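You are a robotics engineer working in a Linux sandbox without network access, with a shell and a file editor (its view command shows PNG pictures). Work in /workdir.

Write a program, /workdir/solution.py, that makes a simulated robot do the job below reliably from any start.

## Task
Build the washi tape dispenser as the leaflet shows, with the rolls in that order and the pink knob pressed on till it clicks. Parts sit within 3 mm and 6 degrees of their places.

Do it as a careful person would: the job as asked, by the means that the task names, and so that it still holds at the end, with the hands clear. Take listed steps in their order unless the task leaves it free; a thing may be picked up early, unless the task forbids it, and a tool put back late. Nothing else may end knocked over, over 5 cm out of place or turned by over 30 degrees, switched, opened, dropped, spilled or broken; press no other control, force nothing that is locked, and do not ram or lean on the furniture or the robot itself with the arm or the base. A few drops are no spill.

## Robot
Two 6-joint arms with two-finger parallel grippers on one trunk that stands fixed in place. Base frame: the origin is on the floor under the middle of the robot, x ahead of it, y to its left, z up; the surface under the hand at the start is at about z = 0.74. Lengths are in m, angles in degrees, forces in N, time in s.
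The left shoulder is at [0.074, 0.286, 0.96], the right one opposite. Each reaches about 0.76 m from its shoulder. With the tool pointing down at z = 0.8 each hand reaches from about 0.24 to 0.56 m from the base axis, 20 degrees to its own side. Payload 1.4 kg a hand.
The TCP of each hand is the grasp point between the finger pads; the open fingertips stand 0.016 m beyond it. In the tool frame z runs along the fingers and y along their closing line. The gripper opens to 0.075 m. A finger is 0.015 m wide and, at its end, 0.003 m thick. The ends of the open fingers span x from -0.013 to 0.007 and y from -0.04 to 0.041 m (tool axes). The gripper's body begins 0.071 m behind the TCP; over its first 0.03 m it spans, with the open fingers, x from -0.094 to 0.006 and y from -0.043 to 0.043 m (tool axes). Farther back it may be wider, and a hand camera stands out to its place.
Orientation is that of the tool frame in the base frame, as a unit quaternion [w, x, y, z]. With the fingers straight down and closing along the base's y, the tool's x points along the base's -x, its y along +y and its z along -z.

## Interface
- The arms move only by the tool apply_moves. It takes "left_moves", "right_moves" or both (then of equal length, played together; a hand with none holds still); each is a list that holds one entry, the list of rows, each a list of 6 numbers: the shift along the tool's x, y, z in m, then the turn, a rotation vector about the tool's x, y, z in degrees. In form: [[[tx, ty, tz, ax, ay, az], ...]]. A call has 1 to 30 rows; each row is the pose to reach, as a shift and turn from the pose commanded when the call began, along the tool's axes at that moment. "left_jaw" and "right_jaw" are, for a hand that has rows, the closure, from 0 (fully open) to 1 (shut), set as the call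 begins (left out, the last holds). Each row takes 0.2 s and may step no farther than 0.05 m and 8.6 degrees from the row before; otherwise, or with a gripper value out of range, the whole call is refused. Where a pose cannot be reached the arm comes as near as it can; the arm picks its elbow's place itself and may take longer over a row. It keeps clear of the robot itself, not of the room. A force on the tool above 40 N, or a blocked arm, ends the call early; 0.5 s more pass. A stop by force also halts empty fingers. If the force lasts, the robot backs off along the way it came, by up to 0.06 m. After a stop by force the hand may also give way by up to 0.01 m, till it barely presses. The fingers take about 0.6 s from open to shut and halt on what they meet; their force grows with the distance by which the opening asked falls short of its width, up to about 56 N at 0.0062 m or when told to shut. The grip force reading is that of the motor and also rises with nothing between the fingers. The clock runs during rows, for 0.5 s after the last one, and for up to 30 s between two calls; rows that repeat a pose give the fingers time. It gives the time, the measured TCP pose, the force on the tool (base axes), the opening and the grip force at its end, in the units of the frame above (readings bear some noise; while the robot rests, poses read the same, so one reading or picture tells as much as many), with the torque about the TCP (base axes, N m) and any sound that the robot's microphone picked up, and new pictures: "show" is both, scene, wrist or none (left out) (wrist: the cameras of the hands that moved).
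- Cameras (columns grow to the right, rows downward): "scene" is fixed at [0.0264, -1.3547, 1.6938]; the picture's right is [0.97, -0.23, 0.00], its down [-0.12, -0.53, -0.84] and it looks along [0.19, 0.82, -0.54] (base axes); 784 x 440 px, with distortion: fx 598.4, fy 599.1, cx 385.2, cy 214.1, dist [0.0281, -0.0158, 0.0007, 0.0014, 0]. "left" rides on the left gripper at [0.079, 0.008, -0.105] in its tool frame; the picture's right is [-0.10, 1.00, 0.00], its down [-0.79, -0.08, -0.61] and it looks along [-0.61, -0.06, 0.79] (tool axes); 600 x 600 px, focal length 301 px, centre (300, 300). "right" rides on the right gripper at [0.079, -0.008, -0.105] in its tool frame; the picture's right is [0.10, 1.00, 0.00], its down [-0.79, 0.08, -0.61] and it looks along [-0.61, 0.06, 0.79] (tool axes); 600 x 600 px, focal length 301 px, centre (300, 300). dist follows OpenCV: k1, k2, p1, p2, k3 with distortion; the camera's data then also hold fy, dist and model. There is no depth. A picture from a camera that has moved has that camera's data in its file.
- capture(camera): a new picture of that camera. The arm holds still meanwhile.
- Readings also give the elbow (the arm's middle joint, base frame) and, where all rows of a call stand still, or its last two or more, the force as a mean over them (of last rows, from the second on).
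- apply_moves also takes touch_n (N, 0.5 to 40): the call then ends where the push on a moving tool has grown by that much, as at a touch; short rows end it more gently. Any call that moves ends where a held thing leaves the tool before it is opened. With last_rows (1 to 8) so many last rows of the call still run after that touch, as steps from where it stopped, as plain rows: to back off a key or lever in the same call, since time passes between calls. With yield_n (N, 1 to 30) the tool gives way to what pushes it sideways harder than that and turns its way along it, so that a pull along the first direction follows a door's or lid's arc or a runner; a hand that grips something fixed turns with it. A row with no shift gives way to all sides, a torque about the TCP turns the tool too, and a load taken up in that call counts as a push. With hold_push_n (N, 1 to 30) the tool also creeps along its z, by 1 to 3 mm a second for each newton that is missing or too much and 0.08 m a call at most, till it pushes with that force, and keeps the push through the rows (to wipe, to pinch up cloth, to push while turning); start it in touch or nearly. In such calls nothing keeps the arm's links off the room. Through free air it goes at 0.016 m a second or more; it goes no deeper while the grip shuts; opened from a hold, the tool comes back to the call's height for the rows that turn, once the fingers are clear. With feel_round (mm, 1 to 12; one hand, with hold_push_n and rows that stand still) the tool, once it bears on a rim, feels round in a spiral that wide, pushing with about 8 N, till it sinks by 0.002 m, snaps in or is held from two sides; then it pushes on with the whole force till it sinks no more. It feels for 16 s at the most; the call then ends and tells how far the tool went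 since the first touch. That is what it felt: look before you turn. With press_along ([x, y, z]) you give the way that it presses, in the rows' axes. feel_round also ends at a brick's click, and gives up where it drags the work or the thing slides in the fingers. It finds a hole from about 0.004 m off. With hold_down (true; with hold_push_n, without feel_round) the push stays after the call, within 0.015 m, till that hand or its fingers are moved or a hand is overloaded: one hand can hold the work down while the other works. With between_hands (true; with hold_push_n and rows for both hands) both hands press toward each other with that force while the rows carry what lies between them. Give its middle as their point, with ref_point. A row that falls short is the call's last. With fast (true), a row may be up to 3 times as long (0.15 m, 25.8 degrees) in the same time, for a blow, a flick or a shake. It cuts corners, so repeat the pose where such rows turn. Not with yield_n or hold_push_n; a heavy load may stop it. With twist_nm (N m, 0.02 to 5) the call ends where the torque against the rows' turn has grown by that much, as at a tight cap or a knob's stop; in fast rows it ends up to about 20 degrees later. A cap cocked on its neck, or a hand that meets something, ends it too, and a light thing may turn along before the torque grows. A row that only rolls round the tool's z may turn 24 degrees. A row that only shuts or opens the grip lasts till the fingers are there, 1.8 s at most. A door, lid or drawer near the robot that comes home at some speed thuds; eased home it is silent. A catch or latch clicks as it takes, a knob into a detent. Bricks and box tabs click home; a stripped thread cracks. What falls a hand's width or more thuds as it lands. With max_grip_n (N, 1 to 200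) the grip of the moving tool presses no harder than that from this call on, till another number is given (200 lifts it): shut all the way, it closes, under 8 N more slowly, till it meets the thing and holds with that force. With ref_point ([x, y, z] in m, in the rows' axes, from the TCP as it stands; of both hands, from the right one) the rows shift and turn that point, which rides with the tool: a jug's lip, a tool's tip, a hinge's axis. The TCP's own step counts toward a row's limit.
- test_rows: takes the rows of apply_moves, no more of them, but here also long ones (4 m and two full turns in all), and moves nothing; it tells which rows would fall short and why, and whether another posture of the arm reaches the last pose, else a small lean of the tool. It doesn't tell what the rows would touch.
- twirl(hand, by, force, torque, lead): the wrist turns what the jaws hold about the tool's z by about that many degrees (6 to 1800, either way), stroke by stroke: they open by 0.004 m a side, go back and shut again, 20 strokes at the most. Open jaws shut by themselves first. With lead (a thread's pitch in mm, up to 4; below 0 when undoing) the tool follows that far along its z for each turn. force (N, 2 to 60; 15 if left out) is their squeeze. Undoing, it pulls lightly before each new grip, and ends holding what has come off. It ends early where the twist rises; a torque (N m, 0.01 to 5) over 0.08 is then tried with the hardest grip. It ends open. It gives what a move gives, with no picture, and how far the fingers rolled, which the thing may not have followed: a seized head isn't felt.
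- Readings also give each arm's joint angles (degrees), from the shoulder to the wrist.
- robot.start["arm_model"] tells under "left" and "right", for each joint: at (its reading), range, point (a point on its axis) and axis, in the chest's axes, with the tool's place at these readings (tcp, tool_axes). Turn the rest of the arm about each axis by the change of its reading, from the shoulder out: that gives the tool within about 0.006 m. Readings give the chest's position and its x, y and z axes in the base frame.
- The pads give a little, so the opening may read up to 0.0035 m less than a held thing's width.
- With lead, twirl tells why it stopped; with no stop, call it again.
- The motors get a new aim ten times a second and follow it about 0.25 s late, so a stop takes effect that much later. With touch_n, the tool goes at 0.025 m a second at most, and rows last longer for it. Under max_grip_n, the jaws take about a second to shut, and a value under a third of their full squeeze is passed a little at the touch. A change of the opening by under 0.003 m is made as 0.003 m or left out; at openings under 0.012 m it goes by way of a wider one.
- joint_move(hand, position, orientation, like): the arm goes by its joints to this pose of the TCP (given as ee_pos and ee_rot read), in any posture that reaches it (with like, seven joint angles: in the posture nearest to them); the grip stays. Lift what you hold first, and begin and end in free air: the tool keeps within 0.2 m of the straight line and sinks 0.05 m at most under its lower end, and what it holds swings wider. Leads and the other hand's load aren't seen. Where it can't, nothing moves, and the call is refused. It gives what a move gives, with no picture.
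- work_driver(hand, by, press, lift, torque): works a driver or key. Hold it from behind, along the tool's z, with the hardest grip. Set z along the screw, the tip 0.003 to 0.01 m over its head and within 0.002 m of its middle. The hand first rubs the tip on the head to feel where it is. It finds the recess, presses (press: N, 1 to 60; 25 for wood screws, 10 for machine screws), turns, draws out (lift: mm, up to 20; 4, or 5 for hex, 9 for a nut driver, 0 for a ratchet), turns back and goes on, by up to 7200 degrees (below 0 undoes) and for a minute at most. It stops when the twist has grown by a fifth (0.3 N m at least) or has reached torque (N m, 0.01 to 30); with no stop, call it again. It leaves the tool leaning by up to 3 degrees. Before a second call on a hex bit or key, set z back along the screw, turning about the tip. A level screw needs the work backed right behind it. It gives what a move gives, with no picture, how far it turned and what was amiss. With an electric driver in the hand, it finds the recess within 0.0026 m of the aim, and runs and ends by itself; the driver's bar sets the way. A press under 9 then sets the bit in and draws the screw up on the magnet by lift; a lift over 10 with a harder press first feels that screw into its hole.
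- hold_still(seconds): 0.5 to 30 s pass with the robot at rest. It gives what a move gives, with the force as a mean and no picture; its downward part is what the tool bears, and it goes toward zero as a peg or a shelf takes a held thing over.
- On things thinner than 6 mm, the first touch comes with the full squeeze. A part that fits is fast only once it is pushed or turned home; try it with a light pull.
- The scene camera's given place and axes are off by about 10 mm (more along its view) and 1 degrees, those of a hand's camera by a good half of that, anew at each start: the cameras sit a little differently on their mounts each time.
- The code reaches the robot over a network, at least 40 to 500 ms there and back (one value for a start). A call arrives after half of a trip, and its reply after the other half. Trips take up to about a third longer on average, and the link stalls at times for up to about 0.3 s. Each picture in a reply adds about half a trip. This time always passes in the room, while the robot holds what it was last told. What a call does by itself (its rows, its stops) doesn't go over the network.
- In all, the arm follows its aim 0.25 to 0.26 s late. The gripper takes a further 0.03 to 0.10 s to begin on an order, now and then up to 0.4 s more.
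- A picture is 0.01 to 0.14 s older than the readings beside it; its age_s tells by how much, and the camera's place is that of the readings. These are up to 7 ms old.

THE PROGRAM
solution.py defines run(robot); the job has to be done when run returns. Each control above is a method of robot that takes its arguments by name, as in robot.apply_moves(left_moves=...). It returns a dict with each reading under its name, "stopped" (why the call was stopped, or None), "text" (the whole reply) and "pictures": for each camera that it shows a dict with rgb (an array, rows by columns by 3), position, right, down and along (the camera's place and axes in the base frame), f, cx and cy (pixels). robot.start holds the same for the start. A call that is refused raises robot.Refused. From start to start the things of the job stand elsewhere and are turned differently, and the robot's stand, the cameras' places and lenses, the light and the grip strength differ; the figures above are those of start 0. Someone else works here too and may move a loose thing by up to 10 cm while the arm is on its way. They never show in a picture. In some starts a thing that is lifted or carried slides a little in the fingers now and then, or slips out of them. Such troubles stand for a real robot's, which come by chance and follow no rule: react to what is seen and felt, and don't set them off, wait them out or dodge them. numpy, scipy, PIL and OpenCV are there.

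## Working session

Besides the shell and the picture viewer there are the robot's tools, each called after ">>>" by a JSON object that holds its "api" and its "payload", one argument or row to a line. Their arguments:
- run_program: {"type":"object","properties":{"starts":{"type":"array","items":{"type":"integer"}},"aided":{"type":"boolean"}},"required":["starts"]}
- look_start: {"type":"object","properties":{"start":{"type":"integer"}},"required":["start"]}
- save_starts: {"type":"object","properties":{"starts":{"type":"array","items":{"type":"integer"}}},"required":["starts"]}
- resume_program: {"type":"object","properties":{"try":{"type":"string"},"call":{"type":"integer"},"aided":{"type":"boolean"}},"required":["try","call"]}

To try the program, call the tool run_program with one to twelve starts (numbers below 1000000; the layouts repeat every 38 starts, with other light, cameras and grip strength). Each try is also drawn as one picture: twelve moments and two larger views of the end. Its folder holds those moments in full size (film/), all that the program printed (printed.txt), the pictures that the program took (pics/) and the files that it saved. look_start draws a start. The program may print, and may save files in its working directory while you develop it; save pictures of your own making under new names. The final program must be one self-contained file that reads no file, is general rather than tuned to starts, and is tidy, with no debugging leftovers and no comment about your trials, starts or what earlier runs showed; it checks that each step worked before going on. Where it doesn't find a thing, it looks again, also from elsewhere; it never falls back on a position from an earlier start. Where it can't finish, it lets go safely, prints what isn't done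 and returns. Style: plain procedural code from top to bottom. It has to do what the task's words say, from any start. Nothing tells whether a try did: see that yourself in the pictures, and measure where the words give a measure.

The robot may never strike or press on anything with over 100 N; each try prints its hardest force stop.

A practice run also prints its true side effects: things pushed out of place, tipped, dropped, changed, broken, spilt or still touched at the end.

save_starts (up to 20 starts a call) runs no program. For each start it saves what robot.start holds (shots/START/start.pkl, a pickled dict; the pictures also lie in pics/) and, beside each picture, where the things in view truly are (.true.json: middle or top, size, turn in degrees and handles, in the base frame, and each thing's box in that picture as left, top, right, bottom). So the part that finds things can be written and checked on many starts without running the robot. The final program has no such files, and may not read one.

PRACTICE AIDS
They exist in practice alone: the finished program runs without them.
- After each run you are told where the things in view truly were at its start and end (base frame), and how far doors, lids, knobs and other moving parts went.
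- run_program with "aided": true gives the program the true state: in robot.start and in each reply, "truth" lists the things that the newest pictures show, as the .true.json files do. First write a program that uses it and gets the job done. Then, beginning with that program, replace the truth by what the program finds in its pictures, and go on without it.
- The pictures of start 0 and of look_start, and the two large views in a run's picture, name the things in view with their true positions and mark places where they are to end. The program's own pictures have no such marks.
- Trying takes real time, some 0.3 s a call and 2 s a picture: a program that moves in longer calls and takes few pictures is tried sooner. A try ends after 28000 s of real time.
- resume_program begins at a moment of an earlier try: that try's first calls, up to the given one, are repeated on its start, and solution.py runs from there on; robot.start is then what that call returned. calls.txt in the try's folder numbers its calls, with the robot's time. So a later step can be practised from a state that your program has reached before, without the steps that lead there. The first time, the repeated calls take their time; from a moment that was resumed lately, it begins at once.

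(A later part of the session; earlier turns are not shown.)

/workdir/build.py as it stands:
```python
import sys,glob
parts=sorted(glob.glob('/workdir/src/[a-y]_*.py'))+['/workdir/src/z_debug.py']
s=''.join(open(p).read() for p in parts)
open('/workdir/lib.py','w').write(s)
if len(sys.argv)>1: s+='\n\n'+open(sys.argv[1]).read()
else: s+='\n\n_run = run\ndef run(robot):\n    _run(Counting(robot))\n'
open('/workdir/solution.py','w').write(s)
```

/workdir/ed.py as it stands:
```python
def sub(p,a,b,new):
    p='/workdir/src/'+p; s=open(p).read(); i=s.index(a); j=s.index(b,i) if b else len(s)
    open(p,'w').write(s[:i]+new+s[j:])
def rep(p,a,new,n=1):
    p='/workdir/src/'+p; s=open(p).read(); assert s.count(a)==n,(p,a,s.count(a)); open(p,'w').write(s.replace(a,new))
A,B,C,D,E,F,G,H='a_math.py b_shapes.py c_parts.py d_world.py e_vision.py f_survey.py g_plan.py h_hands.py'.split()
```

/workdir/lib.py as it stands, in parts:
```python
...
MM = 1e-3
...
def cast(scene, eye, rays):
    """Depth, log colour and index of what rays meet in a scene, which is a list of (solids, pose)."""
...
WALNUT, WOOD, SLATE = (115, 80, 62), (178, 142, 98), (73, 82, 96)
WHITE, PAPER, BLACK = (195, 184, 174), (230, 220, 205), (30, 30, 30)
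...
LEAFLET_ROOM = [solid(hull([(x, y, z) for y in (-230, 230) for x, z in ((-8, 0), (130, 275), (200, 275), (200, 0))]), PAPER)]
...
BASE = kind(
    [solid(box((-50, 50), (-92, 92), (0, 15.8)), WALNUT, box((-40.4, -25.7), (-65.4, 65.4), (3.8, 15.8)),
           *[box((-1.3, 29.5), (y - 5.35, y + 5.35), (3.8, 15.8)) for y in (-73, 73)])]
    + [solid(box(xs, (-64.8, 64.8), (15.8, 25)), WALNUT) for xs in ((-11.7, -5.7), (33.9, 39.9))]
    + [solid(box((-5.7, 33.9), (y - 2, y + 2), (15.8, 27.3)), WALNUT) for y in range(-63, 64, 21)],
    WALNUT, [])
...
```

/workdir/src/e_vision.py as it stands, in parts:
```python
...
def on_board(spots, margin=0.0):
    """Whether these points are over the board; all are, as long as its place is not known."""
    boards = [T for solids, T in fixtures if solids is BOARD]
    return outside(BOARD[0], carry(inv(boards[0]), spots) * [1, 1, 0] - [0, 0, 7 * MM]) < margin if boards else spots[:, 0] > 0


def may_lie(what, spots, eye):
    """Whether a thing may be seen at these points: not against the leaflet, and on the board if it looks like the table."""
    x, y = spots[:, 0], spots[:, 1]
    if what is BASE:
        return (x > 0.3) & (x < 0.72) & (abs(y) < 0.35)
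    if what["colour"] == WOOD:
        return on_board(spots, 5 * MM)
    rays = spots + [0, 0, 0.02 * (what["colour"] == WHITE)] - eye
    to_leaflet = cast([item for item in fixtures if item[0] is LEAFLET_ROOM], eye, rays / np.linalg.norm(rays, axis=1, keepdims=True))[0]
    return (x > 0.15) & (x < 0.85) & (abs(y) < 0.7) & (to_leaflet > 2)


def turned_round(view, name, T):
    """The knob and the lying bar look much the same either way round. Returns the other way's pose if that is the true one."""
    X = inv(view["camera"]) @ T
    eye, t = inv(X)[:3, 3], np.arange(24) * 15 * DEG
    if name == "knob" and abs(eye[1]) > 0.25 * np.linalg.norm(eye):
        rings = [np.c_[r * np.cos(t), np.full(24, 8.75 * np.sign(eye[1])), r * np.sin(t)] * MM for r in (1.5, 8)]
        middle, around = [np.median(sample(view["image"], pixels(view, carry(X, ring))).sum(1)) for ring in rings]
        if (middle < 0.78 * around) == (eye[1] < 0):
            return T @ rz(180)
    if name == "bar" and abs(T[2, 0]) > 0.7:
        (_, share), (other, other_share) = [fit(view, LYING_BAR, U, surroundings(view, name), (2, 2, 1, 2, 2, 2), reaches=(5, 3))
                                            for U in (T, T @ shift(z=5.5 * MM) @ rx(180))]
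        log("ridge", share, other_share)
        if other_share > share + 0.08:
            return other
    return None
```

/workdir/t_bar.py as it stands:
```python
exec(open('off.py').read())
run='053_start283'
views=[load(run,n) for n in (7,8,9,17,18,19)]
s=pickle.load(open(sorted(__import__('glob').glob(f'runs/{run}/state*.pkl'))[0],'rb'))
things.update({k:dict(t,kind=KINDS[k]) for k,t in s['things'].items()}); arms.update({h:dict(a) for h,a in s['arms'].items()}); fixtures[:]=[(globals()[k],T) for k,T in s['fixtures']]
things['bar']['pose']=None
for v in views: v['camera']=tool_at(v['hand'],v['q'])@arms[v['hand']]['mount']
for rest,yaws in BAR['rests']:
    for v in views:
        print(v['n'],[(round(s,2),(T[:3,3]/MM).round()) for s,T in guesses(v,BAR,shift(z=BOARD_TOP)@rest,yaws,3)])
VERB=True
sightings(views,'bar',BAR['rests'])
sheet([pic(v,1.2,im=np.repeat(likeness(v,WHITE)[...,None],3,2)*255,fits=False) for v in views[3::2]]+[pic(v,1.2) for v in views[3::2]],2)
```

```bash
cd /workdir && python3 - <<'E'
exec(open('/workdir/ed.py').read())
sub(E,'''def may_lie(''','''

def turned_round''','''def may_lie(what, spots, eye):
    """Whether a thing may be seen at these points: not behind the leaflet, and not against a ground of its own colour."""
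    x, y = spots[:, 0], spots[:, 1]
    if what is BASE:
        return (x > 0.3) & (x < 0.72) & (abs(y) < 0.35)
    if what["colour"] == WOOD:
        return on_board(spots, 5 * MM)
    white = what["colour"] == WHITE
    sights = spots + [0, 0, 0.02 * white] - eye
    far = np.linalg.norm(sights, axis=1)
    to_leaflet = cast([item for item in fixtures if item[0] is LEAFLET_ROOM], eye, sights / far[:, None])[0]
    return (x > 0.15) & (x < 0.85) & (abs(y) < 0.7) & (to_leaflet > far + 0.2 * white)
''')
E
python3 build.py && python3 t_bar.py | tail -1 | cut -c1-200; grep -v "measure\|VIEW\|base\b" runs/039_start6/log.txt | cut -c1-170 | head -60
```

```text
sightings bar [(0.6, array([ 205., -230.,  751.])), (0.34, array([838., 631., 747.])), (0.29, array([ 614., -585.,  754.])), (0.15, array([ 765., -655.,  747.]))]
[2 0s 4r] plan bar left 0 inf 5.09 [295. 255. 760.   0.   0.   0.]
[5 685s 10r] askew bar right 5.56 33.5 14 15 0.0 -0.6 right hand would fall short: row 6 (row 6: the arm would meet the robot's body; short by 0.033 m and 0.0 degrees; no
[6 685s 11r] askew bar left 5.95 33.5 14 15 6.0 2.39 left hand would fall short: row 6 (row 6: the arm would meet the robot's body; short by 0.005 m and 0.0 degrees; no c
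[7 685s 11r] askew bar right 6.52 33.5 14 15 3.0 -0.54 right hand would fall short: row 6 (row 6: the arm would meet the robot's body; short by 0.033 m and 0.0 degrees; n
[8 685s 11r] askew bar right 6.54 33.5 14 15 6.0 1.05 right hand would fall short: row 6 (row 6: the arm would meet the robot's body; short by 0.033 m and 0.0 degrees; no
[9 685s 11r] askew bar right 6.71 28.0 14 25 0.0 -0.82 right hand would fall short: row 6 (row 6: the arm would meet the robot's body; short by 0.028 m and 0.0 degrees; n
[10 685s 11r] askew bar left 6.77 28.0 14 25 0.0 -0.9 left hand would fall short: row 6 (row 6: the arm would meet the robot's body; short by 0.005 m and 0.0 degrees; no 
[11 685s 11r] askew bar right 7.31 28.0 14 35 0.0 -0.38 right hand would fall short: row 6 (row 6: the arm would meet the robot's body; short by 0.015 m and 0.0 degrees; 
[12 685s 12r] askew bar left 7.34 28.0 14 25 3.0 -0.37 left hand would fall short: row 6 (row 6: the arm would meet the robot's body; short by 0.005 m and 0.0 degrees; no
[13 685s 12r] askew bar right 7.51 28.0 14 25 3.0 -0.58 right hand would fall short: row 6 (row 6: the arm would meet the robot's body; short by 0.028 m and 0.0 degrees; 
[14 685s 12r] askew bar left 7.58 28.0 14 35 0.0 -0.72 every row is in reach
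[17 692s 15r] ridge 0.36 0.77
[17 692s 15r] FAILED the bar lies the other way round
[20 694s 20r] plan bar left 0 inf 5.09 [295. 255. 760.   0.   0.   0.]
[22 701s 25r] askew bar right 3.42 33.5 14 0 3.0 2.33 right hand would fall short: row 6 (row 6: the arm would meet the robot's body; short by 0.031 m and 0.0 degrees; no
[23 701s 25r] askew bar left 3.48 28.0 14 0 0.0 0.04 left hand would fall short: row 6 (row 6: the arm would meet the robot's body; short by 0.02 m and 0.0 degrees; no cl
[24 701s 26r] askew bar right 3.56 28.0 14 0 0.0 -0.07 right hand would fall short: row 6 (row 6: the arm would meet the robot's body; short by 0.024 m and 0.0 degrees; n
[25 701s 26r] askew bar left 3.59 28.0 14 0 3.0 1.84 left hand would fall short: row 6 (row 6: the arm would meet the robot's body; short by 0.02 m and 0.0 degrees; no cl
[26 701s 26r] askew bar right 3.59 28.0 14 0 3.0 1.86 right hand would fall short: row 6 (row 6: the arm would meet the robot's body; short by 0.024 m and 0.0 degrees; no
[27 701s 26r] askew bar right 3.77 33.5 14 0 0.0 -0.38 right hand would fall short: row 6 (row 6: the arm would meet the robot's body; short by 0.031 m and 0.0 degrees; n
[28 701s 26r] askew bar left 3.77 33.5 14 0 3.0 1.38 left hand would fall short: row 6 (row 6: the arm would meet the robot's body; short by 0.026 m and 0.0 degrees; no c
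[29 701s 26r] askew bar right 3.82 33.5 14 0 3.0 1.27 right hand would fall short: row 6 (row 6: the arm would meet the robot's body; short by 0.031 m and 0.0 degrees; no
[30 701s 27r] askew bar right 4.27 33.5 14 0 6.0 2.89 right hand would fall short: row 6 (row 6: the arm would meet the robot's body; short by 0.031 m and 0.0 degrees; no
[31 701s 27r] askew bar left 4.31 28.0 14 0 6.0 2.77 left hand would fall short: row 6 (row 6: the arm would meet the robot's body; short by 0.02 m and 0.0 degrees; no cl
[32 701s 27r] askew bar right 4.31 28.0 14 0 6.0 2.77 right hand would fall short: row 6 (row 6: the arm would meet the robot's body; short by 0.024 m and 0.0 degrees; no
[33 701s 27r] askew bar right 4.38 33.5 14 0 6.0 2.54 right hand would fall short: row 6 (row 6: the arm would meet the robot's body; short by 0.031 m and 0.0 degrees; no
[34 701s 27r] askew bar left 4.43 33.5 14 0 6.0 2.34 left hand would fall short: row 6 (row 6: the arm would meet the robot's body; short by 0.024 m and 0.0 degrees; no c
[35 701s 28r] askew bar left 4.48 33.5 14 0 3.0 0.03 left hand would fall short: row 6 (row 6: the arm would meet the robot's body; short by 0.024 m and 0.0 degrees; no c
[36 701s 28r] askew bar right 4.59 33.5 14 0 3.0 -0.07 right hand would fall short: row 6 (row 6: the arm would meet the robot's body; short by 0.032 m and 0.0 degrees; n
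[37 701s 28r] askew bar left 4.67 33.5 14 0 6.0 1.61 left hand would fall short: row 6 (row 6: the arm would meet the robot's body; short by 0.024 m and 0.0 degrees; no c
[38 701s 28r] askew bar right 4.71 33.5 14 0 6.0 1.63 right hand would fall short: row 6 (row 6: the arm would meet the robot's body; short by 0.031 m and 0.0 degrees; no
[39 701s 28r] askew bar left 4.72 33.5 14 0 6.0 1.49 left hand would fall short: row 6 (row 6: the arm would meet the robot's body; short by 0.022 m and 0.0 degrees; no c
[40 701s 28r] askew bar right 4.92 28.0 8 15 0.0 -0.51 right hand would fall short: row 6 (row 6: the arm would meet the robot's body; short by 0.032 m and 0.0 degrees; n
[41 701s 29r] askew bar left 4.94 33.5 14 0 0.0 -1.62 left hand would fall short: row 6 (row 6: the arm would meet the robot's body; short by 0.027 m and 0.0 degrees; no 
[42 701s 29r] askew bar right 5.07 33.5 14 0 0.0 -1.73 right hand would fall short: row 6 (row 6: the arm would meet the robot's body; short by 0.031 m and 0.0 degrees; n
[43 701s 29r] askew bar left 5.08 28.0 14 15 0.0 -0.14 left hand would fall short: row 6 (row 6: the arm would meet the robot's body; short by 0.016 m and 0.0 degrees; no
[44 701s 29r] askew bar left 5.16 28.0 8 15 0.0 -0.88 left hand would fall short: row 6 (row 6: the arm would meet the robot's body; short by 0.026 m and 0.0 degrees; no 
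[45 701s 29r] askew bar right 5.16 28.0 14 15 0.0 -0.25 right hand would fall short: row 6 (row 6: the arm would meet the robot's body; short by 0.022 m and 0.0 degrees; 
[46 701s 30r] askew bar left 5.22 28.0 8 15 3.0 0.41 left hand would fall short: row 6 (row 6: the arm would meet the robot's body; short by 0.026 m and 0.0 degrees; no c
[47 701s 30r] askew bar right 5.23 28.0 8 15 3.0 0.54 right hand would fall short: row 6 (row 6: the arm would meet the robot's body; short by 0.032 m and 0.0 degrees; no
[48 701s 30r] askew bar right 5.53 33.5 14 15 3.0 0.79 right hand would fall short: row 6 (row 6: the arm would meet the robot's body; short by 0.029 m and 0.0 degrees; n
[49 701s 30r] askew bar left 5.55 28.0 8 15 6.0 1.9 left hand would fall short: row 6 (row 6: the arm would meet the robot's body; short by 0.026 m and 0.0 degrees; no cl
[50 701s 30r] askew bar right 5.57 28.0 8 15 6.0 2.08 right hand would fall short: row 6 (row 6: the arm would meet the robot's body; short by 0.032 m and 0.0 degrees; no
[51 701s 30r] askew bar left 5.57 28.0 14 15 3.0 0.96 left hand would fall short: row 6 (row 6: the arm would meet the robot's body; short by 0.006 m and 0.0 degrees; no 
[52 701s 31r] askew bar right 5.6 28.0 14 15 3.0 0.66 right hand would fall short: row 6 (row 6: the arm would meet the robot's body; short by 0.022 m and 0.0 degrees; no
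[53 701s 31r] askew bar left 5.67 28.0 14 15 3.0 0.52 left hand would fall short: row 6 (row 6: the arm would meet the robot's body; short by 0.016 m and 0.0 degrees; no 
[54 701s 31r] askew bar left 5.81 33.5 14 0 3.0 -1.51 left hand would fall short: row 6 (row 6: the arm would meet the robot's body; short by 0.022 m and 0.0 degrees; no 
[55 701s 31r] askew bar left 5.94 28.0 14 15 6.0 2.24 left hand would fall short: row 6 (row 6: the arm would meet the robot's body; short by 0.016 m and 0.0 degrees; no 
[56 701s 31r] askew bar right 6.01 28.0 14 15 6.0 2.03 right hand would fall short: row 6 (row 6: the arm would meet the robot's body; short by 0.022 m and 0.0 degrees; n
[57 701s 31r] askew bar right 6.08 33.5 14 15 6.0 1.95 right hand would fall short: row 6 (row 6: the arm would meet the robot's body; short by 0.016 m and 0.0 degrees; n
[58 701s 32r] askew bar right 6.18 28.0 14 15 3.0 0.05 right hand would fall short: row 6 (row 6: the arm would meet the robot's body; short by 0.013 m and 0.0 degrees; n
[59 701s 32r] askew bar left 6.36 33.5 14 15 6.0 1.43 left hand would fall short: row 6 (row 6: the arm would meet the robot's body; short by 0.013 m and 0.0 degrees; no 
[60 701s 32r] askew bar left 6.42 28.0 14 15 6.0 1.32 left hand would fall short: row 6 (row 6: the arm would meet the robot's body; short by 0.006 m and 0.0 degrees; no 
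[61 701s 32r] askew bar right 6.45 28.0 14 15 6.0 1.5 right hand would fall short: row 6 (row 6: the arm would meet the robot's body; short by 0.013 m and 0.0 degrees; no
[62 701s 32r] askew bar right 6.45 33.5 14 15 6.0 1.45 right hand would fall short: row 6 (row 6: the arm would meet the robot's body; short by 0.021 m and 0.0 degrees; n
[63 701s 33r] askew bar right 6.53 33.5 14 15 6.0 0.79 right hand would fall short: row 6 (row 6: the arm would meet the robot's body; short by 0.029 m and 0.0 degrees; n
[64 701s 33r] askew bar left 6.62 33.5 14 15 3.0 -0.68 left hand would fall short: row 6 (row 6: the arm would meet the robot's body; short by 0.013 m and 0.0 degrees; no
[65 701s 33r] askew bar right 6.64 28.0 8 25 0.0 -1.35 right hand would fall short: row 6 (row 6: the arm would meet the robot's body; short by 0.021 m and 0.0 degrees; n
[66 701s 33r] askew bar right 6.8 33.5 14 15 0.0 -1.94 right hand would fall short: row 6 (row 6: the arm would meet the robot's body; short by 0.029 m and 0.0 degrees; n
[67 701s 33r] askew bar left 6.87 28.0 8 25 0.0 -1.61 left hand would fall short: row 6 (row 6: the arm would meet the robot's body; short by 0.017 m and 0.0 degrees; no 
```

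```bash
cd /workdir && grep -v "measure\|VIEW\|base\b\|would fall short\|sightings\|agreed\|ridge" runs/039_start6/log.txt | cut -c1-150 | head -50; echo; grep -v "measure\|VIEW\|base\b\|would fall short\|sightings\|agreed\|ridge" runs/036_start6/log.txt | cut -c1-150 | tail -42
```

```text
[2 0s 4r] plan bar left 0 inf 5.09 [295. 255. 760.   0.   0.   0.]
[14 685s 12r] askew bar left 7.58 28.0 14 35 0.0 -0.72 every row is in reach
[17 692s 15r] FAILED the bar lies the other way round
[20 694s 20r] plan bar left 0 inf 5.09 [295. 255. 760.   0.   0.   0.]
[80 701s 36r] askew bar left 7.6 28.0 14 25 3.0 -0.71 every row is in reach
[86 715s 42r] at grasp [-0.08  0.66 -9.17 -0.31  0.03 -0.54]
[86 715s 42r] FAILED the fingers do not get round the bar
[89 717s 47r] plan bar left 0 inf 5.09 [295. 255. 760.   0.   0.   0.]
[132 724s 59r] askew bar left 8.1 28.0 8 35 6.0 1.53 every row is in reach
[136 735s 64r] TEXT left ["left hand out of reach, approached as far as the arm can: row 3 (row 3: the arm would meet the robot's body; short by 0.011
[137 735s 64r] FAILED out of reach
[140 738s 69r] plan bar left 0 inf 5.09 [295. 255. 760.   0.   0.   0.]
[173 746s 80r] askew bar right 8.89 28.0 14 35 6.0 0.25 every row is in reach
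[177 756s 83r] TEXT right ["right hand out of reach, approached as far as the arm can: row 2 (row 2: the arm would meet the robot's body; short by 0.0
[178 756s 84r] FAILED out of reach
[181 759s 88r] plan bar left 0 inf 5.09 [295. 255. 760.   0.   0.   0.]
[235 765s 103r] askew bar left 8.8 28.0 8 45 6.0 1.18 every row is in reach
[240 777s 108r] TEXT left ["left hand out of reach, approached as far as the arm can: row 2 (row 2: the arm would meet the robot's body; short by 0.01
[241 777s 109r] FAILED out of reach
[244 780s 114r] plan bar left 0 inf 5.09 [295. 255. 760.   0.   0.   0.]
[307 787s 131r] askew bar right 9.8 28.0 8 45 6.0 -0.27 every row is in reach
[313 801s 138r] at grasp [ 1.17  1.91 -3.35 -0.46  0.57 -0.11]
[314 804s 141r] width 0.0 28.0
[314 804s 141r] FAILED the fingers missed the bar
[327 827s 158r] plan bar left 0 inf 5.09 [295. 255. 760.   0.   0.   0.]
[329 834s 162r] askew bar right 17.71 28.0 14 45 0.0 -5.28 every row is in reach
[332 840s 165r] still moving [ 0.15 -0.07  0.4  -0.4  -0.   -0.25]
[336 844s 169r] at grasp [-0.77 -1.25 -8.37  0.43  0.77  1.1 ]
[336 844s 169r] FAILED the fingers do not get round the bar
[339 847s 174r] plan bar left 0 inf 5.09 [295. 255. 760.   0.   0.   0.]
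[352 854s 180r] FAILED the bar is out of reach
[354 854s 184r] plan bar left 0 inf 5.09 [295. 255. 760.   0.   0.   0.]
[366 854s 188r] FAILED the bar is out of reach
[368 854s 192r] plan bar left 0 inf 5.09 [295. 255. 760.   0.   0.   0.]
[380 854s 196r] FAILED the bar is out of reach
[382 854s 199r] plan bar left 0 inf 5.09 [295. 255. 760.   0.   0.   0.]
[394 854s 204r] FAILED the bar is out of reach
[396 854s 207r] plan bar left 0 inf 5.09 [295. 255. 760.   0.   0.   0.]
[408 854s 212r] FAILED the bar is out of reach
[410 854s 216r] plan bar left 0 inf 5.09 [295. 255. 760.   0.   0.   0.]
[422 854s 220r] FAILED the bar is out of reach
[424 854s 223r] plan bar left 0 inf 5.09 [295. 255. 760.   0.   0.   0.]
[436 854s 228r] FAILED the bar is out of reach
[438 854s 232r] plan bar left 0 inf 5.09 [295. 255. 760.   0.   0.   0.]
[450 854s 236r] FAILED the bar is out of reach
[452 854s 240r] plan bar left 0 inf 5.09 [295. 255. 760.   0.   0.   0.]
[464 854s 245r] FAILED the bar is out of reach
[466 854s 249r] plan bar left 0 inf 5.09 [295. 255. 760.   0.   0.   0.]
[478 854s 253r] FAILED the bar is out of reach
[480 854s 257r] plan bar left 0 inf 5.09 [295. 255. 760.   0.   0.   0.]

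[63 793s 116r] askew bar right 11.99 8 45 3.0 -1.99 33.5 [ 189.79    1.59  761.26  -60.64 -137.3    -8.82]
[69 809s 126r] TEXT right ["right hand out of reach, approached as far as the arm can: row 2 (row 2: the arm would meet the robot's body; short by 0.0
[70 809s 127r] FAILED out of reach
[73 812s 132r] plan bar left 0 inf 5.09 [295. 255. 760.   0.   0.   0.]
[73 812s 133r] askew bar right 10.39 8 25 0.0 -2.89 33.5 [ 189.64    5.06  757.73   80.32 -126.29   13.86]
[77 823s 140r] TEXT right ["right hand out of reach, approached as far as the arm can: row 1 (row 1: the arm would meet the robot's body; short by 0.0
[78 823s 140r] FAILED out of reach
[80 823s 144r] plan bar left 0 inf 5.09 [295. 255. 760.   0.   0.   0.]
[80 823s 145r] askew bar left 10.54 0 35 0.0 -3.6 33.5 [ 188.25    3.03  759.76   68.18 -137.04   17.76]
[85 840s 153r] TEXT left ["left hand out of reach, approached as far as the arm can: row 2 (row 2: the arm would meet the robot's body; short by 0.011
[86 840s 154r] FAILED out of reach
[89 842s 159r] plan bar left 0 inf 5.09 [295. 255. 760.   0.   0.   0.]
[89 842s 159r] askew bar right 11.14 0 45 3.0 -0.47 33.5 [ 191.     -2.46  760.99  -59.54 -140.21  -19.42]
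[94 858s 169r] TEXT right ["right hand out of reach, approached as far as the arm can: row 2 (row 2: the arm would meet the robot's body; short by 0.0
[95 858s 170r] FAILED out of reach
[98 861s 174r] plan bar left 0 inf 5.09 [295. 255. 760.   0.   0.   0.]
[98 861s 175r] askew bar left 11.33 0 45 6.0 0.61 33.5 [ 190.53    5.05  763.8    55.01 -141.86   17.68]
[105 878s 187r] at grasp [ 3.95  3.48 -1.77 -0.98  1.03 -0.82]
[106 880s 190r] width 28.1 33.5
[106 880s 190r] FAILED the fingers missed the bar
[117 898s 213r] plan bar left 0 inf 5.09 [295. 255. 760.   0.   0.   0.]
[117 898s 214r] askew bar right 5.17 8 0 3.0 -1.38 33.5 [ 196.36   21.54  761.78   68.05 -147.92    3.2 ]
[124 918s 228r] at grasp [ 0.6   1.34 -5.22 -0.28 -0.2  -0.02]
[125 920s 232r] width 31.5 33.5
[129 928s 242r] grip bar 0.4 [ 0.51 -1.05 -0.15  0.15  0.37  0.88]
[129 928s 242r] grip wide bar 0.87 [ 6.11 -0.1  -2.12  1.26 -6.08 -0.66]
[130 930s 244r] set down [-2.62 -1.4   2.17 -0.34  0.6   0.17]
[132 932s 248r] plan bar right 40 0.51 6.68 [ 400.   -270.    811.     41.77 -100.84 -100.84]
[138 942s 257r] at grasp [ 1.35  0.32 -0.61 -0.12  0.46 -0.36]
[139 944s 260r] width 31.9 33.5
[143 952s 269r] grip bar 0.52 [-0.62  0.06  1.3   0.13 -0.66 -0.06]
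[143 952s 269r] grip wide bar 0.36 [-3.41  0.26 -8.11  0.07 10.64  0.07]
[144 953s 271r] set down [ 1.38  0.28  0.39  0.06 -0.78 -0.2 ]
[146 955s 276r] plan bar right 28 0.73 2.14 None
[150 968s 290r] FAILED the bar is not where it was
[159 987s 313r] plan bar right 66 1.23 7.7 [ 490.   -315.    811.     84.92  -35.18  -35.18]
[165 1003s 326r] at grasp [ 0.78 -0.79 -0.54  0.2   0.29  0.17]
[166 1005s 329r] width 32.1 33.5
[170 1014s 340r] grip bar 0.34 [-1.65 -0.13  1.66  0.52  1.09  0.75]
[170 1014s 340r] grip wide bar 0.33 [-4.81  0.08  2.56  0.3   6.28 -0.51]
[171 1015s 341r] set down [-0.28 -0.89  0.71 -0.17  0.05 -0.16]
[173 1017s 343r] GAVE UP the bar does not get to its place
```

>>> {"api": "run_program", "payload": {
  "starts": [283,285,321,323,311,359,361,289,290,291,292,293]
}}

```text
start 283: the program ran to its end; ended at 926 s after 414 calls; force stops 0; side effects: none; picture: runs/054_start283/film.png
truly, at the start (base frame, m): dispenser cheek middle [0.34, 0.2, 0.773], turned -90.0 degrees; dispenser cheek middle [0.34, -0.14, 0.773], turned -90.0 degrees; patterned roll middle [0.586, -0.183, 0.753], turned -173.0 degrees; patterned roll middle [0.35, 0.355, 0.753], turned 2.0 degrees; patterned roll middle [0.53, -0.257, 0.753], turned -19.0 degrees; patterned roll middle [0.524, 0.201, 0.753], turned 153.0 degrees; patterned roll middle [0.49, -0.169, 0.753], turned 26.0 degrees; patterned roll middle [0.498, 0.395, 0.753], turned -145.0 degrees; dowel middle [0.313, 0.031, 0.767], turned 0.0 degrees; tear bar middle [0.224, -0.22, 0.747], turned 63.0 degrees; end knob middle [0.318, -0.321, 0.755], turned -58.0 degrees; taping board middle [0.43, 0.03, 0.751], turned -90.0 degrees; dispenser base middle [0.476, 0.03, 0.76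], turned -90.0 degrees
truly, at the end (base frame, m): dispenser cheek middle [0.491, 0.102, 0.777], turned -90.0 degrees; dispenser cheek middle [0.491, -0.044, 0.777], turned -90.0 degrees; patterned roll middle [0.491, 0.082, 0.784], turned -180.0 degrees; patterned roll middle [0.491, 0.06, 0.784], turned 179.0 degrees; patterned roll middle [0.491, 0.04, 0.784], turned 179.0 degrees; patterned roll middle [0.491, 0.019, 0.784], turned 180.0 degrees; patterned roll middle [0.49, -0.002, 0.784], turned 179.0 degrees; patterned roll middle [0.491, -0.024, 0.784], turned 0.0 degrees; dowel middle [0.491, 0.033, 0.784], turned 0.0 degrees; tear bar middle [0.444, 0.029, 0.766], turned -90.0 degrees; end knob middle [0.491, -0.059, 0.783], turned 0.0 degrees

start 285: the program ran to its end; ended at 857 s after 422 calls; force stops 0; side effects: none; picture: runs/054_start285/film.png
truly, at the start (base frame, m): dispenser cheek middle [0.34, 0.25, 0.773], turned -90.0 degrees; dispenser cheek middle [0.34, -0.09, 0.773], turned -90.0 degrees; patterned roll middle [0.255, -0.226, 0.752], turned -62.0 degrees; patterned roll middle [0.361, 0.304, 0.753], turned -85.0 degrees; patterned roll middle [0.439, -0.217, 0.753], turned -5.0 degrees; patterned roll middle [0.442, 0.215, 0.753], turned -104.0 degrees; patterned roll middle [0.547, -0.067, 0.753], turned 104.0 degrees; patterned roll middle [0.368, 0.422, 0.753], turned -151.0 degrees; dowel middle [0.313, 0.081, 0.767], turned 0.0 degrees; tear bar middle [0.235, 0.227, 0.747], turned 96.0 degrees; end knob middle [0.429, -0.043, 0.755], turned 3.0 degrees; taping board middle [0.43, 0.08, 0.751], turned -90.0 degrees; dispenser base middle [0.476, 0.08, 0.76], turned -90.0 degrees; tape dispenser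 leaflet middle [0.713, 0.065, 0.873], turned -89.0 degrees
truly, at the end (base frame, m): dispenser cheek middle [0.491, 0.152, 0.777], turned -90.0 degrees; dispenser cheek middle [0.491, 0.007, 0.777], turned -90.0 degrees; patterned roll middle [0.492, 0.133, 0.784], turned -1.0 degrees; patterned roll middle [0.491, 0.112, 0.784], turned 178.0 degrees; patterned roll middle [0.492, 0.09, 0.784], turned -179.0 degrees; patterned roll middle [0.49, 0.069, 0.784], turned -1.0 degrees; patterned roll middle [0.49, 0.048, 0.784], turned -1.0 degrees; patterned roll middle [0.49, 0.028, 0.784], turned 180.0 degrees; dowel middle [0.492, 0.084, 0.784], turned 0.0 degrees; tear bar middle [0.444, 0.08, 0.766], turned 90.0 degrees; end knob middle [0.492, -0.007, 0.784], turned 180.0 degrees

start 321: the program ran to its end; ended at 900 s after 396 calls; force stops 0; side effects: none; picture: runs/054_start321/film.png
truly, at the start (base frame, m): dispenser cheek middle [0.34, 0.2, 0.773], turned -90.0 degrees; dispenser cheek middle [0.34, -0.14, 0.773], turned -90.0 degrees; patterned roll middle [0.586, -0.183, 0.753], turned -173.0 degrees; patterned roll middle [0.35, 0.355, 0.753], turned 2.0 degrees; patterned roll middle [0.53, -0.257, 0.753], turned -19.0 degrees; patterned roll middle [0.524, 0.201, 0.753], turned 153.0 degrees; patterned roll middle [0.49, -0.169, 0.753], turned 26.0 degrees; patterned roll middle [0.498, 0.395, 0.753], turned -145.0 degrees; dowel middle [0.313, 0.031, 0.767], turned 0.0 degrees; tear bar middle [0.224, -0.22, 0.747], turned 63.0 degrees; end knob middle [0.318, -0.321, 0.755], turned -58.0 degrees; taping board middle [0.43, 0.03, 0.751], turned -90.0 degrees; dispenser base middle [0.476, 0.03, 0.76], turned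 -90.0 degrees
truly, at the end (base frame, m): dispenser cheek middle [0.491, 0.102, 0.777], turned -90.0 degrees; dispenser cheek middle [0.491, -0.044, 0.777], turned -89.0 degrees; patterned roll middle [0.49, 0.081, 0.785], turned 179.0 degrees; patterned roll middle [0.491, 0.061, 0.784], turned 180.0 degrees; patterned roll middle [0.489, 0.04, 0.784], turned 178.0 degrees; patterned roll middle [0.491, 0.019, 0.784], turned -1.0 degrees; patterned roll middle [0.49, -0.002, 0.784], turned 179.0 degrees; patterned roll middle [0.491, -0.023, 0.784], turned 0.0 degrees; dowel middle [0.491, 0.033, 0.784], turned 0.0 degrees; tear bar middle [0.444, 0.03, 0.766], turned -90.0 degrees; end knob middle [0.491, -0.059, 0.783], turned 0.0 degrees

start 323: the program ran to its end; ended at 1135 s after 511 calls; force stops 0; side effects: none; picture: runs/054_start323/film.png
truly, at the start (base frame, m): dispenser cheek middle [0.34, 0.25, 0.773], turned -90.0 degrees; dispenser cheek middle [0.34, -0.09, 0.773], turned -90.0 degrees; patterned roll middle [0.255, -0.226, 0.752], turned -62.0 degrees; patterned roll middle [0.361, 0.304, 0.753], turned -85.0 degrees; patterned roll middle [0.439, -0.217, 0.753], turned -5.0 degrees; patterned roll middle [0.442, 0.215, 0.753], turned -104.0 degrees; patterned roll middle [0.547, -0.067, 0.753], turned 104.0 degrees; patterned roll middle [0.368, 0.422, 0.753], turned -151.0 degrees; dowel middle [0.313, 0.081, 0.767], turned 0.0 degrees; tear bar middle [0.235, 0.227, 0.747], turned 96.0 degrees; end knob middle [0.429, -0.043, 0.755], turned 3.0 degrees; taping board middle [0.43, 0.08, 0.751], turned -90.0 degrees; dispenser base middle [0.476, 0.08, 0.76], turned -90.0 degrees; tape dispenser leaflet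 middle [0.713, 0.065, 0.873], turned -89.0 degrees
truly, at the end (base frame, m): dispenser cheek middle [0.491, 0.152, 0.777], turned -90.0 degrees; dispenser cheek middle [0.491, 0.007, 0.777], turned -90.0 degrees; patterned roll middle [0.492, 0.132, 0.784], turned -1.0 degrees; patterned roll middle [0.491, 0.112, 0.784], turned 0.0 degrees; patterned roll middle [0.491, 0.09, 0.784], turned 180.0 degrees; patterned roll middle [0.49, 0.069, 0.784], turned 179.0 degrees; patterned roll middle [0.49, 0.048, 0.784], turned -1.0 degrees; patterned roll middle [0.49, 0.028, 0.784], turned 180.0 degrees; dowel middle [0.492, 0.083, 0.784], turned 0.0 degrees; tear bar middle [0.444, 0.08, 0.766], turned 90.0 degrees; end knob middle [0.491, -0.009, 0.783], turned 180.0 degrees

start 311: the program ran to its end; ended at 862 s after 446 calls; force stops 0; side effects: none; picture: runs/054_start311/film.png
truly, at the start (base frame, m): dispenser cheek middle [0.39, 0.1, 0.773], turned -90.0 degrees; dispenser cheek middle [0.39, -0.24, 0.773], turned -90.0 degrees; patterned roll middle [0.372, -0.403, 0.753], turned -40.0 degrees; patterned roll middle [0.442, 0.281, 0.753], turned 93.0 degrees; patterned roll middle [0.559, -0.408, 0.753], turned -22.0 degrees; patterned roll middle [0.567, 0.089, 0.753], turned 48.0 degrees; patterned roll middle [0.638, -0.24, 0.753], turned -29.0 degrees; patterned roll middle [0.573, 0.164, 0.753], turned 177.0 degrees; dowel middle [0.363, -0.069, 0.767], turned 0.0 degrees; tear bar middle [0.281, -0.192, 0.748], turned -109.0 degrees; end knob middle [0.57, -0.239, 0.755], turned 57.0 degrees; taping board middle [0.48, -0.07, 0.751], turned -90.0 degrees; dispenser base middle [0.526, -0.07, 0.76], turned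 -90.0 degrees
truly, at the end (base frame, m): dispenser cheek middle [0.54, 0.003, 0.777], turned -90.0 degrees; dispenser cheek middle [0.54, -0.143, 0.777], turned -90.0 degrees; patterned roll middle [0.539, -0.017, 0.784], turned 178.0 degrees; patterned roll middle [0.54, -0.038, 0.784], turned 178.0 degrees; patterned roll middle [0.54, -0.06, 0.785], turned 179.0 degrees; patterned roll middle [0.54, -0.08, 0.784], turned 179.0 degrees; patterned roll middle [0.539, -0.102, 0.784], turned -1.0 degrees; patterned roll middle [0.54, -0.122, 0.784], turned 1.0 degrees; dowel middle [0.539, -0.066, 0.784], turned 0.0 degrees; tear bar middle [0.429, 0.223, 0.811], turned -135.0 degrees; end knob middle [0.539, -0.157, 0.784], turned 0.0 degrees
Stopped, as there is no room to set the bar down. Not in place: bar

start 359: the program ran to its end; ended at 938 s after 463 calls; force stops 0; side effects: none; picture: runs/054_start359/film.png
truly, at the start (base frame, m): dispenser cheek middle [0.34, 0.2, 0.773], turned -90.0 degrees; dispenser cheek middle [0.34, -0.14, 0.773], turned -90.0 degrees; patterned roll middle [0.586, -0.183, 0.753], turned -173.0 degrees; patterned roll middle [0.35, 0.355, 0.753], turned 2.0 degrees; patterned roll middle [0.53, -0.257, 0.753], turned -19.0 degrees; patterned roll middle [0.524, 0.201, 0.753], turned 153.0 degrees; patterned roll middle [0.49, -0.169, 0.753], turned 26.0 degrees; patterned roll middle [0.498, 0.395, 0.753], turned -145.0 degrees; dowel middle [0.313, 0.031, 0.767], turned 0.0 degrees; tear bar middle [0.224, -0.22, 0.747], turned 63.0 degrees; end knob middle [0.318, -0.321, 0.755], turned -58.0 degrees; taping board middle [0.43, 0.03, 0.751], turned -90.0 degrees; dispenser base middle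 [0.476, 0.03, 0.76], turned -90.0 degrees
truly, at the end (base frame, m): dispenser cheek middle [0.49, 0.103, 0.777], turned -90.0 degrees; dispenser cheek middle [0.49, -0.043, 0.777], turned -90.0 degrees; patterned roll middle [0.49, 0.083, 0.784], turned 180.0 degrees; patterned roll middle [0.489, 0.061, 0.784], turned -180.0 degrees; patterned roll middle [0.491, 0.04, 0.784], turned 178.0 degrees; patterned roll middle [0.49, 0.019, 0.785], turned 179.0 degrees; patterned roll middle [0.489, -0.002, 0.784], turned -1.0 degrees; patterned roll middle [0.491, -0.022, 0.784], turned 0.0 degrees; dowel middle [0.491, 0.034, 0.784], turned 180.0 degrees; tear bar middle [0.443, 0.03, 0.766], turned 90.0 degrees; end knob middle [0.49, -0.058, 0.784], turned 180.0 degrees

start 361: the program ran to its end; ended at 922 s after 455 calls; force stops 0; side effects: none; picture: runs/054_start361/film.png
truly, at the start (base frame, m): dispenser cheek middle [0.34, 0.25, 0.773], turned -90.0 degrees; dispenser cheek middle [0.34, -0.09, 0.773], turned -90.0 degrees; patterned roll middle [0.255, -0.226, 0.752], turned -62.0 degrees; patterned roll middle [0.361, 0.304, 0.753], turned -85.0 degrees; patterned roll middle [0.439, -0.217, 0.753], turned -5.0 degrees; patterned roll middle [0.442, 0.215, 0.753], turned -104.0 degrees; patterned roll middle [0.547, -0.067, 0.753], turned 104.0 degrees; patterned roll middle [0.368, 0.422, 0.753], turned -151.0 degrees; dowel middle [0.313, 0.081, 0.767], turned 0.0 degrees; tear bar middle [0.235, 0.227, 0.747], turned 96.0 degrees; end knob middle [0.429, -0.043, 0.755], turned 3.0 degrees; taping board middle [0.43, 0.08, 0.751], turned -90.0 degrees; dispenser base middle [0.476, 0.08, 0.76], turned -90.0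 degrees; tape dispenser leaflet middle [0.713, 0.065, 0.873], turned -89.0 degrees
truly, at the end (base frame, m): dispenser cheek middle [0.49, 0.153, 0.777], turned -90.0 degrees; dispenser cheek middle [0.49, 0.007, 0.777], turned -90.0 degrees; patterned roll middle [0.489, 0.133, 0.784], turned 0.0 degrees; patterned roll middle [0.491, 0.112, 0.784], turned 180.0 degrees; patterned roll middle [0.489, 0.091, 0.784], turned -180.0 degrees; patterned roll middle [0.49, 0.069, 0.784], turned -1.0 degrees; patterned roll middle [0.49, 0.048, 0.785], turned -1.0 degrees; patterned roll middle [0.489, 0.028, 0.784], turned -180.0 degrees; dowel middle [0.491, 0.084, 0.784], turned 0.0 degrees; tear bar middle [0.443, 0.08, 0.766], turned 90.0 degrees; end knob middle [0.491, -0.007, 0.783], turned 180.0 degrees

start 289: the program ran to its end; ended at 1106 s after 446 calls; force stops 0; side effects: none; picture: runs/054_start289/film.png
truly, at the start (base frame, m): dispenser cheek middle [0.49, 0.25, 0.773], turned -90.0 degrees; dispenser cheek middle [0.49, -0.09, 0.773], turned -90.0 degrees; patterned roll middle [0.561, -0.187, 0.753], turned -62.0 degrees; patterned roll middle [0.565, 0.446, 0.753], turned -137.0 degrees; patterned roll middle [0.619, -0.27, 0.753], turned 7.0 degrees; patterned roll middle [0.72, 0.106, 0.753], turned 118.0 degrees; patterned roll middle [0.433, -0.166, 0.753], turned 33.0 degrees; patterned roll middle [0.736, 0.304, 0.753], turned 133.0 degrees; dowel middle [0.463, 0.081, 0.767], turned 0.0 degrees; tear bar middle [0.52, 0.158, 0.762], turned 103.0 degrees; end knob middle [0.468, -0.234, 0.755], turned -42.0 degrees
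truly, at the end (base frame, m): dispenser cheek middle [0.642, 0.152, 0.777], turned -90.0 degrees; dispenser cheek middle [0.642, 0.007, 0.777], turned -90.0 degrees; patterned roll middle [0.641, 0.133, 0.784], turned -1.0 degrees; patterned roll middle [0.641, 0.112, 0.784], turned 180.0 degrees; patterned roll middle [0.642, 0.09, 0.784], turned 179.0 degrees; patterned roll middle [0.64, 0.069, 0.784], turned 179.0 degrees; patterned roll middle [0.641, 0.048, 0.784], turned 0.0 degrees; patterned roll middle [0.642, 0.027, 0.784], turned 0.0 degrees; dowel middle [0.642, 0.083, 0.784], turned 0.0 degrees; tear bar middle [0.594, 0.08, 0.766], turned 90.0 degrees; end knob middle [0.642, -0.009, 0.783], turned 180.0 degrees

start 290: the program ran to its end; ended at 1416 s after 639 calls; force stops 0; side effects: none; picture: runs/054_start290/film.png
truly, at the start (base frame, m): dispenser cheek middle [0.44, 0.3, 0.773], turned -90.0 degrees; dispenser cheek middle [0.44, -0.04, 0.773], turned -90.0 degrees; patterned roll middle [0.687, -0.037, 0.753], turned 107.0 degrees; patterned roll middle [0.452, 0.45, 0.753], turned 133.0 degrees; patterned roll middle [0.514, -0.2, 0.753], turned -86.0 degrees; patterned roll middle [0.656, 0.407, 0.753], turned 46.0 degrees; patterned roll middle [0.664, -0.136, 0.753], turned 128.0 degrees; patterned roll middle [0.69, 0.33, 0.753], turned -97.0 degrees; dowel middle [0.413, 0.131, 0.767], turned 0.0 degrees; tear bar middle [0.456, 0.08, 0.762], turned 88.0 degrees; end knob middle [0.377, -0.095, 0.755], turned -178.0 degrees; taping board middle [0.53, 0.13, 0.751], turned -90.0 degrees; dispenser base middle [0.576, 0.13, 0.76], turned -90.0 degrees
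truly, at the end (base frame, m): dispenser cheek middle [0.589, 0.202, 0.777], turned -90.0 degrees; dispenser cheek middle [0.59, 0.057, 0.777], turned -90.0 degrees; patterned roll middle [0.589, 0.183, 0.784], turned 0.0 degrees; patterned roll middle [0.591, 0.162, 0.784], turned 0.0 degrees; patterned roll middle [0.589, 0.141, 0.784], turned 0.0 degrees; patterned roll middle [0.59, 0.12, 0.785], turned 0.0 degrees; patterned roll middle [0.589, 0.098, 0.784], turned 0.0 degrees; patterned roll middle [0.589, 0.077, 0.784], turned 0.0 degrees; dowel middle [0.589, 0.135, 0.783], turned 0.0 degrees; tear bar middle [0.543, 0.13, 0.766], turned 90.0 degrees; end knob middle [0.589, 0.043, 0.783], turned 0.0 degrees

start 291: the program ran to its end; ended at 787 s after 394 calls; force stops 0; side effects: none; picture: runs/054_start291/film.png
truly, at the start (base frame, m): dispenser cheek middle [0.44, 0.1, 0.773], turned -90.0 degrees; dispenser cheek middle [0.44, -0.24, 0.773], turned -90.0 degrees; patterned roll middle [0.675, -0.17, 0.753], turned 119.0 degrees; patterned roll middle [0.399, 0.198, 0.753], turned -102.0 degrees; patterned roll middle [0.487, -0.386, 0.753], turned -130.0 degrees; patterned roll middle [0.443, 0.279, 0.753], turned -8.0 degrees; patterned roll middle [0.633, -0.326, 0.753], turned -4.0 degrees; patterned roll middle [0.601, 0.242, 0.753], turned -125.0 degrees; dowel middle [0.413, -0.069, 0.767], turned 0.0 degrees; tear bar middle [0.517, 0.111, 0.762], turned 119.0 degrees; end knob middle [0.513, -0.264, 0.755], turned -76.0 degrees; taping board middle [0.53, -0.07, 0.751], turned -90.0 degrees; dispenser base middle [0.576, -0.07, 0.76], turned -90.0 degrees
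truly, at the end (base frame, m): dispenser cheek middle [0.591, 0.003, 0.777], turned -90.0 degrees; dispenser cheek middle [0.59, -0.143, 0.777], turned -90.0 degrees; patterned roll middle [0.591, -0.018, 0.784], turned -1.0 degrees; patterned roll middle [0.59, -0.039, 0.784], turned 178.0 degrees; patterned roll middle [0.59, -0.06, 0.784], turned 178.0 degrees; patterned roll middle [0.591, -0.081, 0.784], turned 180.0 degrees; patterned roll middle [0.589, -0.102, 0.784], turned -2.0 degrees; patterned roll middle [0.59, -0.122, 0.784], turned 0.0 degrees; dowel middle [0.591, -0.065, 0.783], turned 0.0 degrees; tear bar middle [0.543, -0.07, 0.766], turned 90.0 degrees; end knob middle [0.59, -0.157, 0.783], turned 180.0 degrees

start 292: the program ran to its end; ended at 857 s after 399 calls; force stops 0; side effects: none; picture: runs/054_start292/film.png
truly, at the start (base frame, m): dispenser cheek middle [0.39, 0.3, 0.773], turned -90.0 degrees; dispenser cheek middle [0.39, -0.04, 0.773], turned -90.0 degrees; patterned roll middle [0.478, -0.091, 0.753], turned -157.0 degrees; patterned roll middle [0.465, 0.371, 0.753], turned 116.0 degrees; patterned roll middle [0.634, -0.117, 0.753], turned 47.0 degrees; patterned roll middle [0.43, 0.236, 0.753], turned 87.0 degrees; patterned roll middle [0.618, -0.017, 0.753], turned -26.0 degrees; patterned roll middle [0.559, 0.48, 0.753], turned 44.0 degrees; dowel middle [0.363, 0.131, 0.767], turned 0.0 degrees; tear bar middle [0.305, 0.158, 0.756], turned 88.0 degrees; end knob middle [0.375, -0.195, 0.755], turned 26.0 degrees; taping board middle [0.48, 0.13, 0.751], turned -90.0 degrees; dispenser base middle [0.526, 0.13, 0.76], turned -90.0 degrees
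truly, at the end (base frame, m): dispenser cheek middle [0.541, 0.203, 0.777], turned -90.0 degrees; dispenser cheek middle [0.54, 0.058, 0.777], turned -90.0 degrees; patterned roll middle [0.541, 0.183, 0.784], turned 179.0 degrees; patterned roll middle [0.54, 0.162, 0.784], turned 178.0 degrees; patterned roll middle [0.539, 0.14, 0.784], turned -1.0 degrees; patterned roll middle [0.54, 0.119, 0.784], turned -1.0 degrees; patterned roll middle [0.54, 0.098, 0.785], turned 180.0 degrees; patterned roll middle [0.541, 0.078, 0.784], turned 0.0 degrees; dowel middle [0.539, 0.135, 0.784], turned 0.0 degrees; tear bar middle [0.493, 0.13, 0.766], turned 90.0 degrees; end knob middle [0.539, 0.044, 0.783], turned 180.0 degrees; taping board middle [0.48, 0.13, 0.751], turned -90.0 degrees

start 293: the program ran to its end; ended at 947 s after 454 calls; force stops 0; side effects: none; picture: runs/054_start293/film.png
truly, at the start (base frame, m): dispenser cheek middle [0.34, 0.25, 0.773], turned -90.0 degrees; dispenser cheek middle [0.34, -0.09, 0.773], turned -90.0 degrees; patterned roll middle [0.486, -0.27, 0.753], turned -106.0 degrees; patterned roll middle [0.586, 0.073, 0.753], turned -101.0 degrees; patterned roll middle [0.383, 0.079, 0.753], turned -70.0 degrees; patterned roll middle [0.304, 0.4, 0.753], turned -165.0 degrees; patterned roll middle [0.381, -0.278, 0.753], turned 174.0 degrees; patterned roll middle [0.297, 0.307, 0.753], turned 161.0 degrees; dowel middle [0.313, 0.081, 0.767], turned 0.0 degrees; tear bar middle [0.576, 0.233, 0.762], turned -33.0 degrees; end knob middle [0.552, -0.172, 0.755], turned 15.0 degrees; taping board middle [0.43, 0.08, 0.751], turned -90.0 degrees; dispenser base middle [0.476, 0.08, 0.76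], turned -90.0 degrees
truly, at the end (base frame, m): dispenser cheek middle [0.49, 0.152, 0.777], turned -90.0 degrees; dispenser cheek middle [0.491, 0.007, 0.777], turned -90.0 degrees; patterned roll middle [0.49, 0.132, 0.785], turned 178.0 degrees; patterned roll middle [0.489, 0.111, 0.784], turned 180.0 degrees; patterned roll middle [0.489, 0.089, 0.784], turned -179.0 degrees; patterned roll middle [0.491, 0.069, 0.784], turned 1.0 degrees; patterned roll middle [0.49, 0.048, 0.785], turned 0.0 degrees; patterned roll middle [0.49, 0.027, 0.784], turned 0.0 degrees; dowel middle [0.491, 0.084, 0.784], turned -180.0 degrees; tear bar middle [0.443, 0.079, 0.766], turned -90.0 degrees; end knob middle [0.492, -0.008, 0.783], turned -180.0 degrees
```

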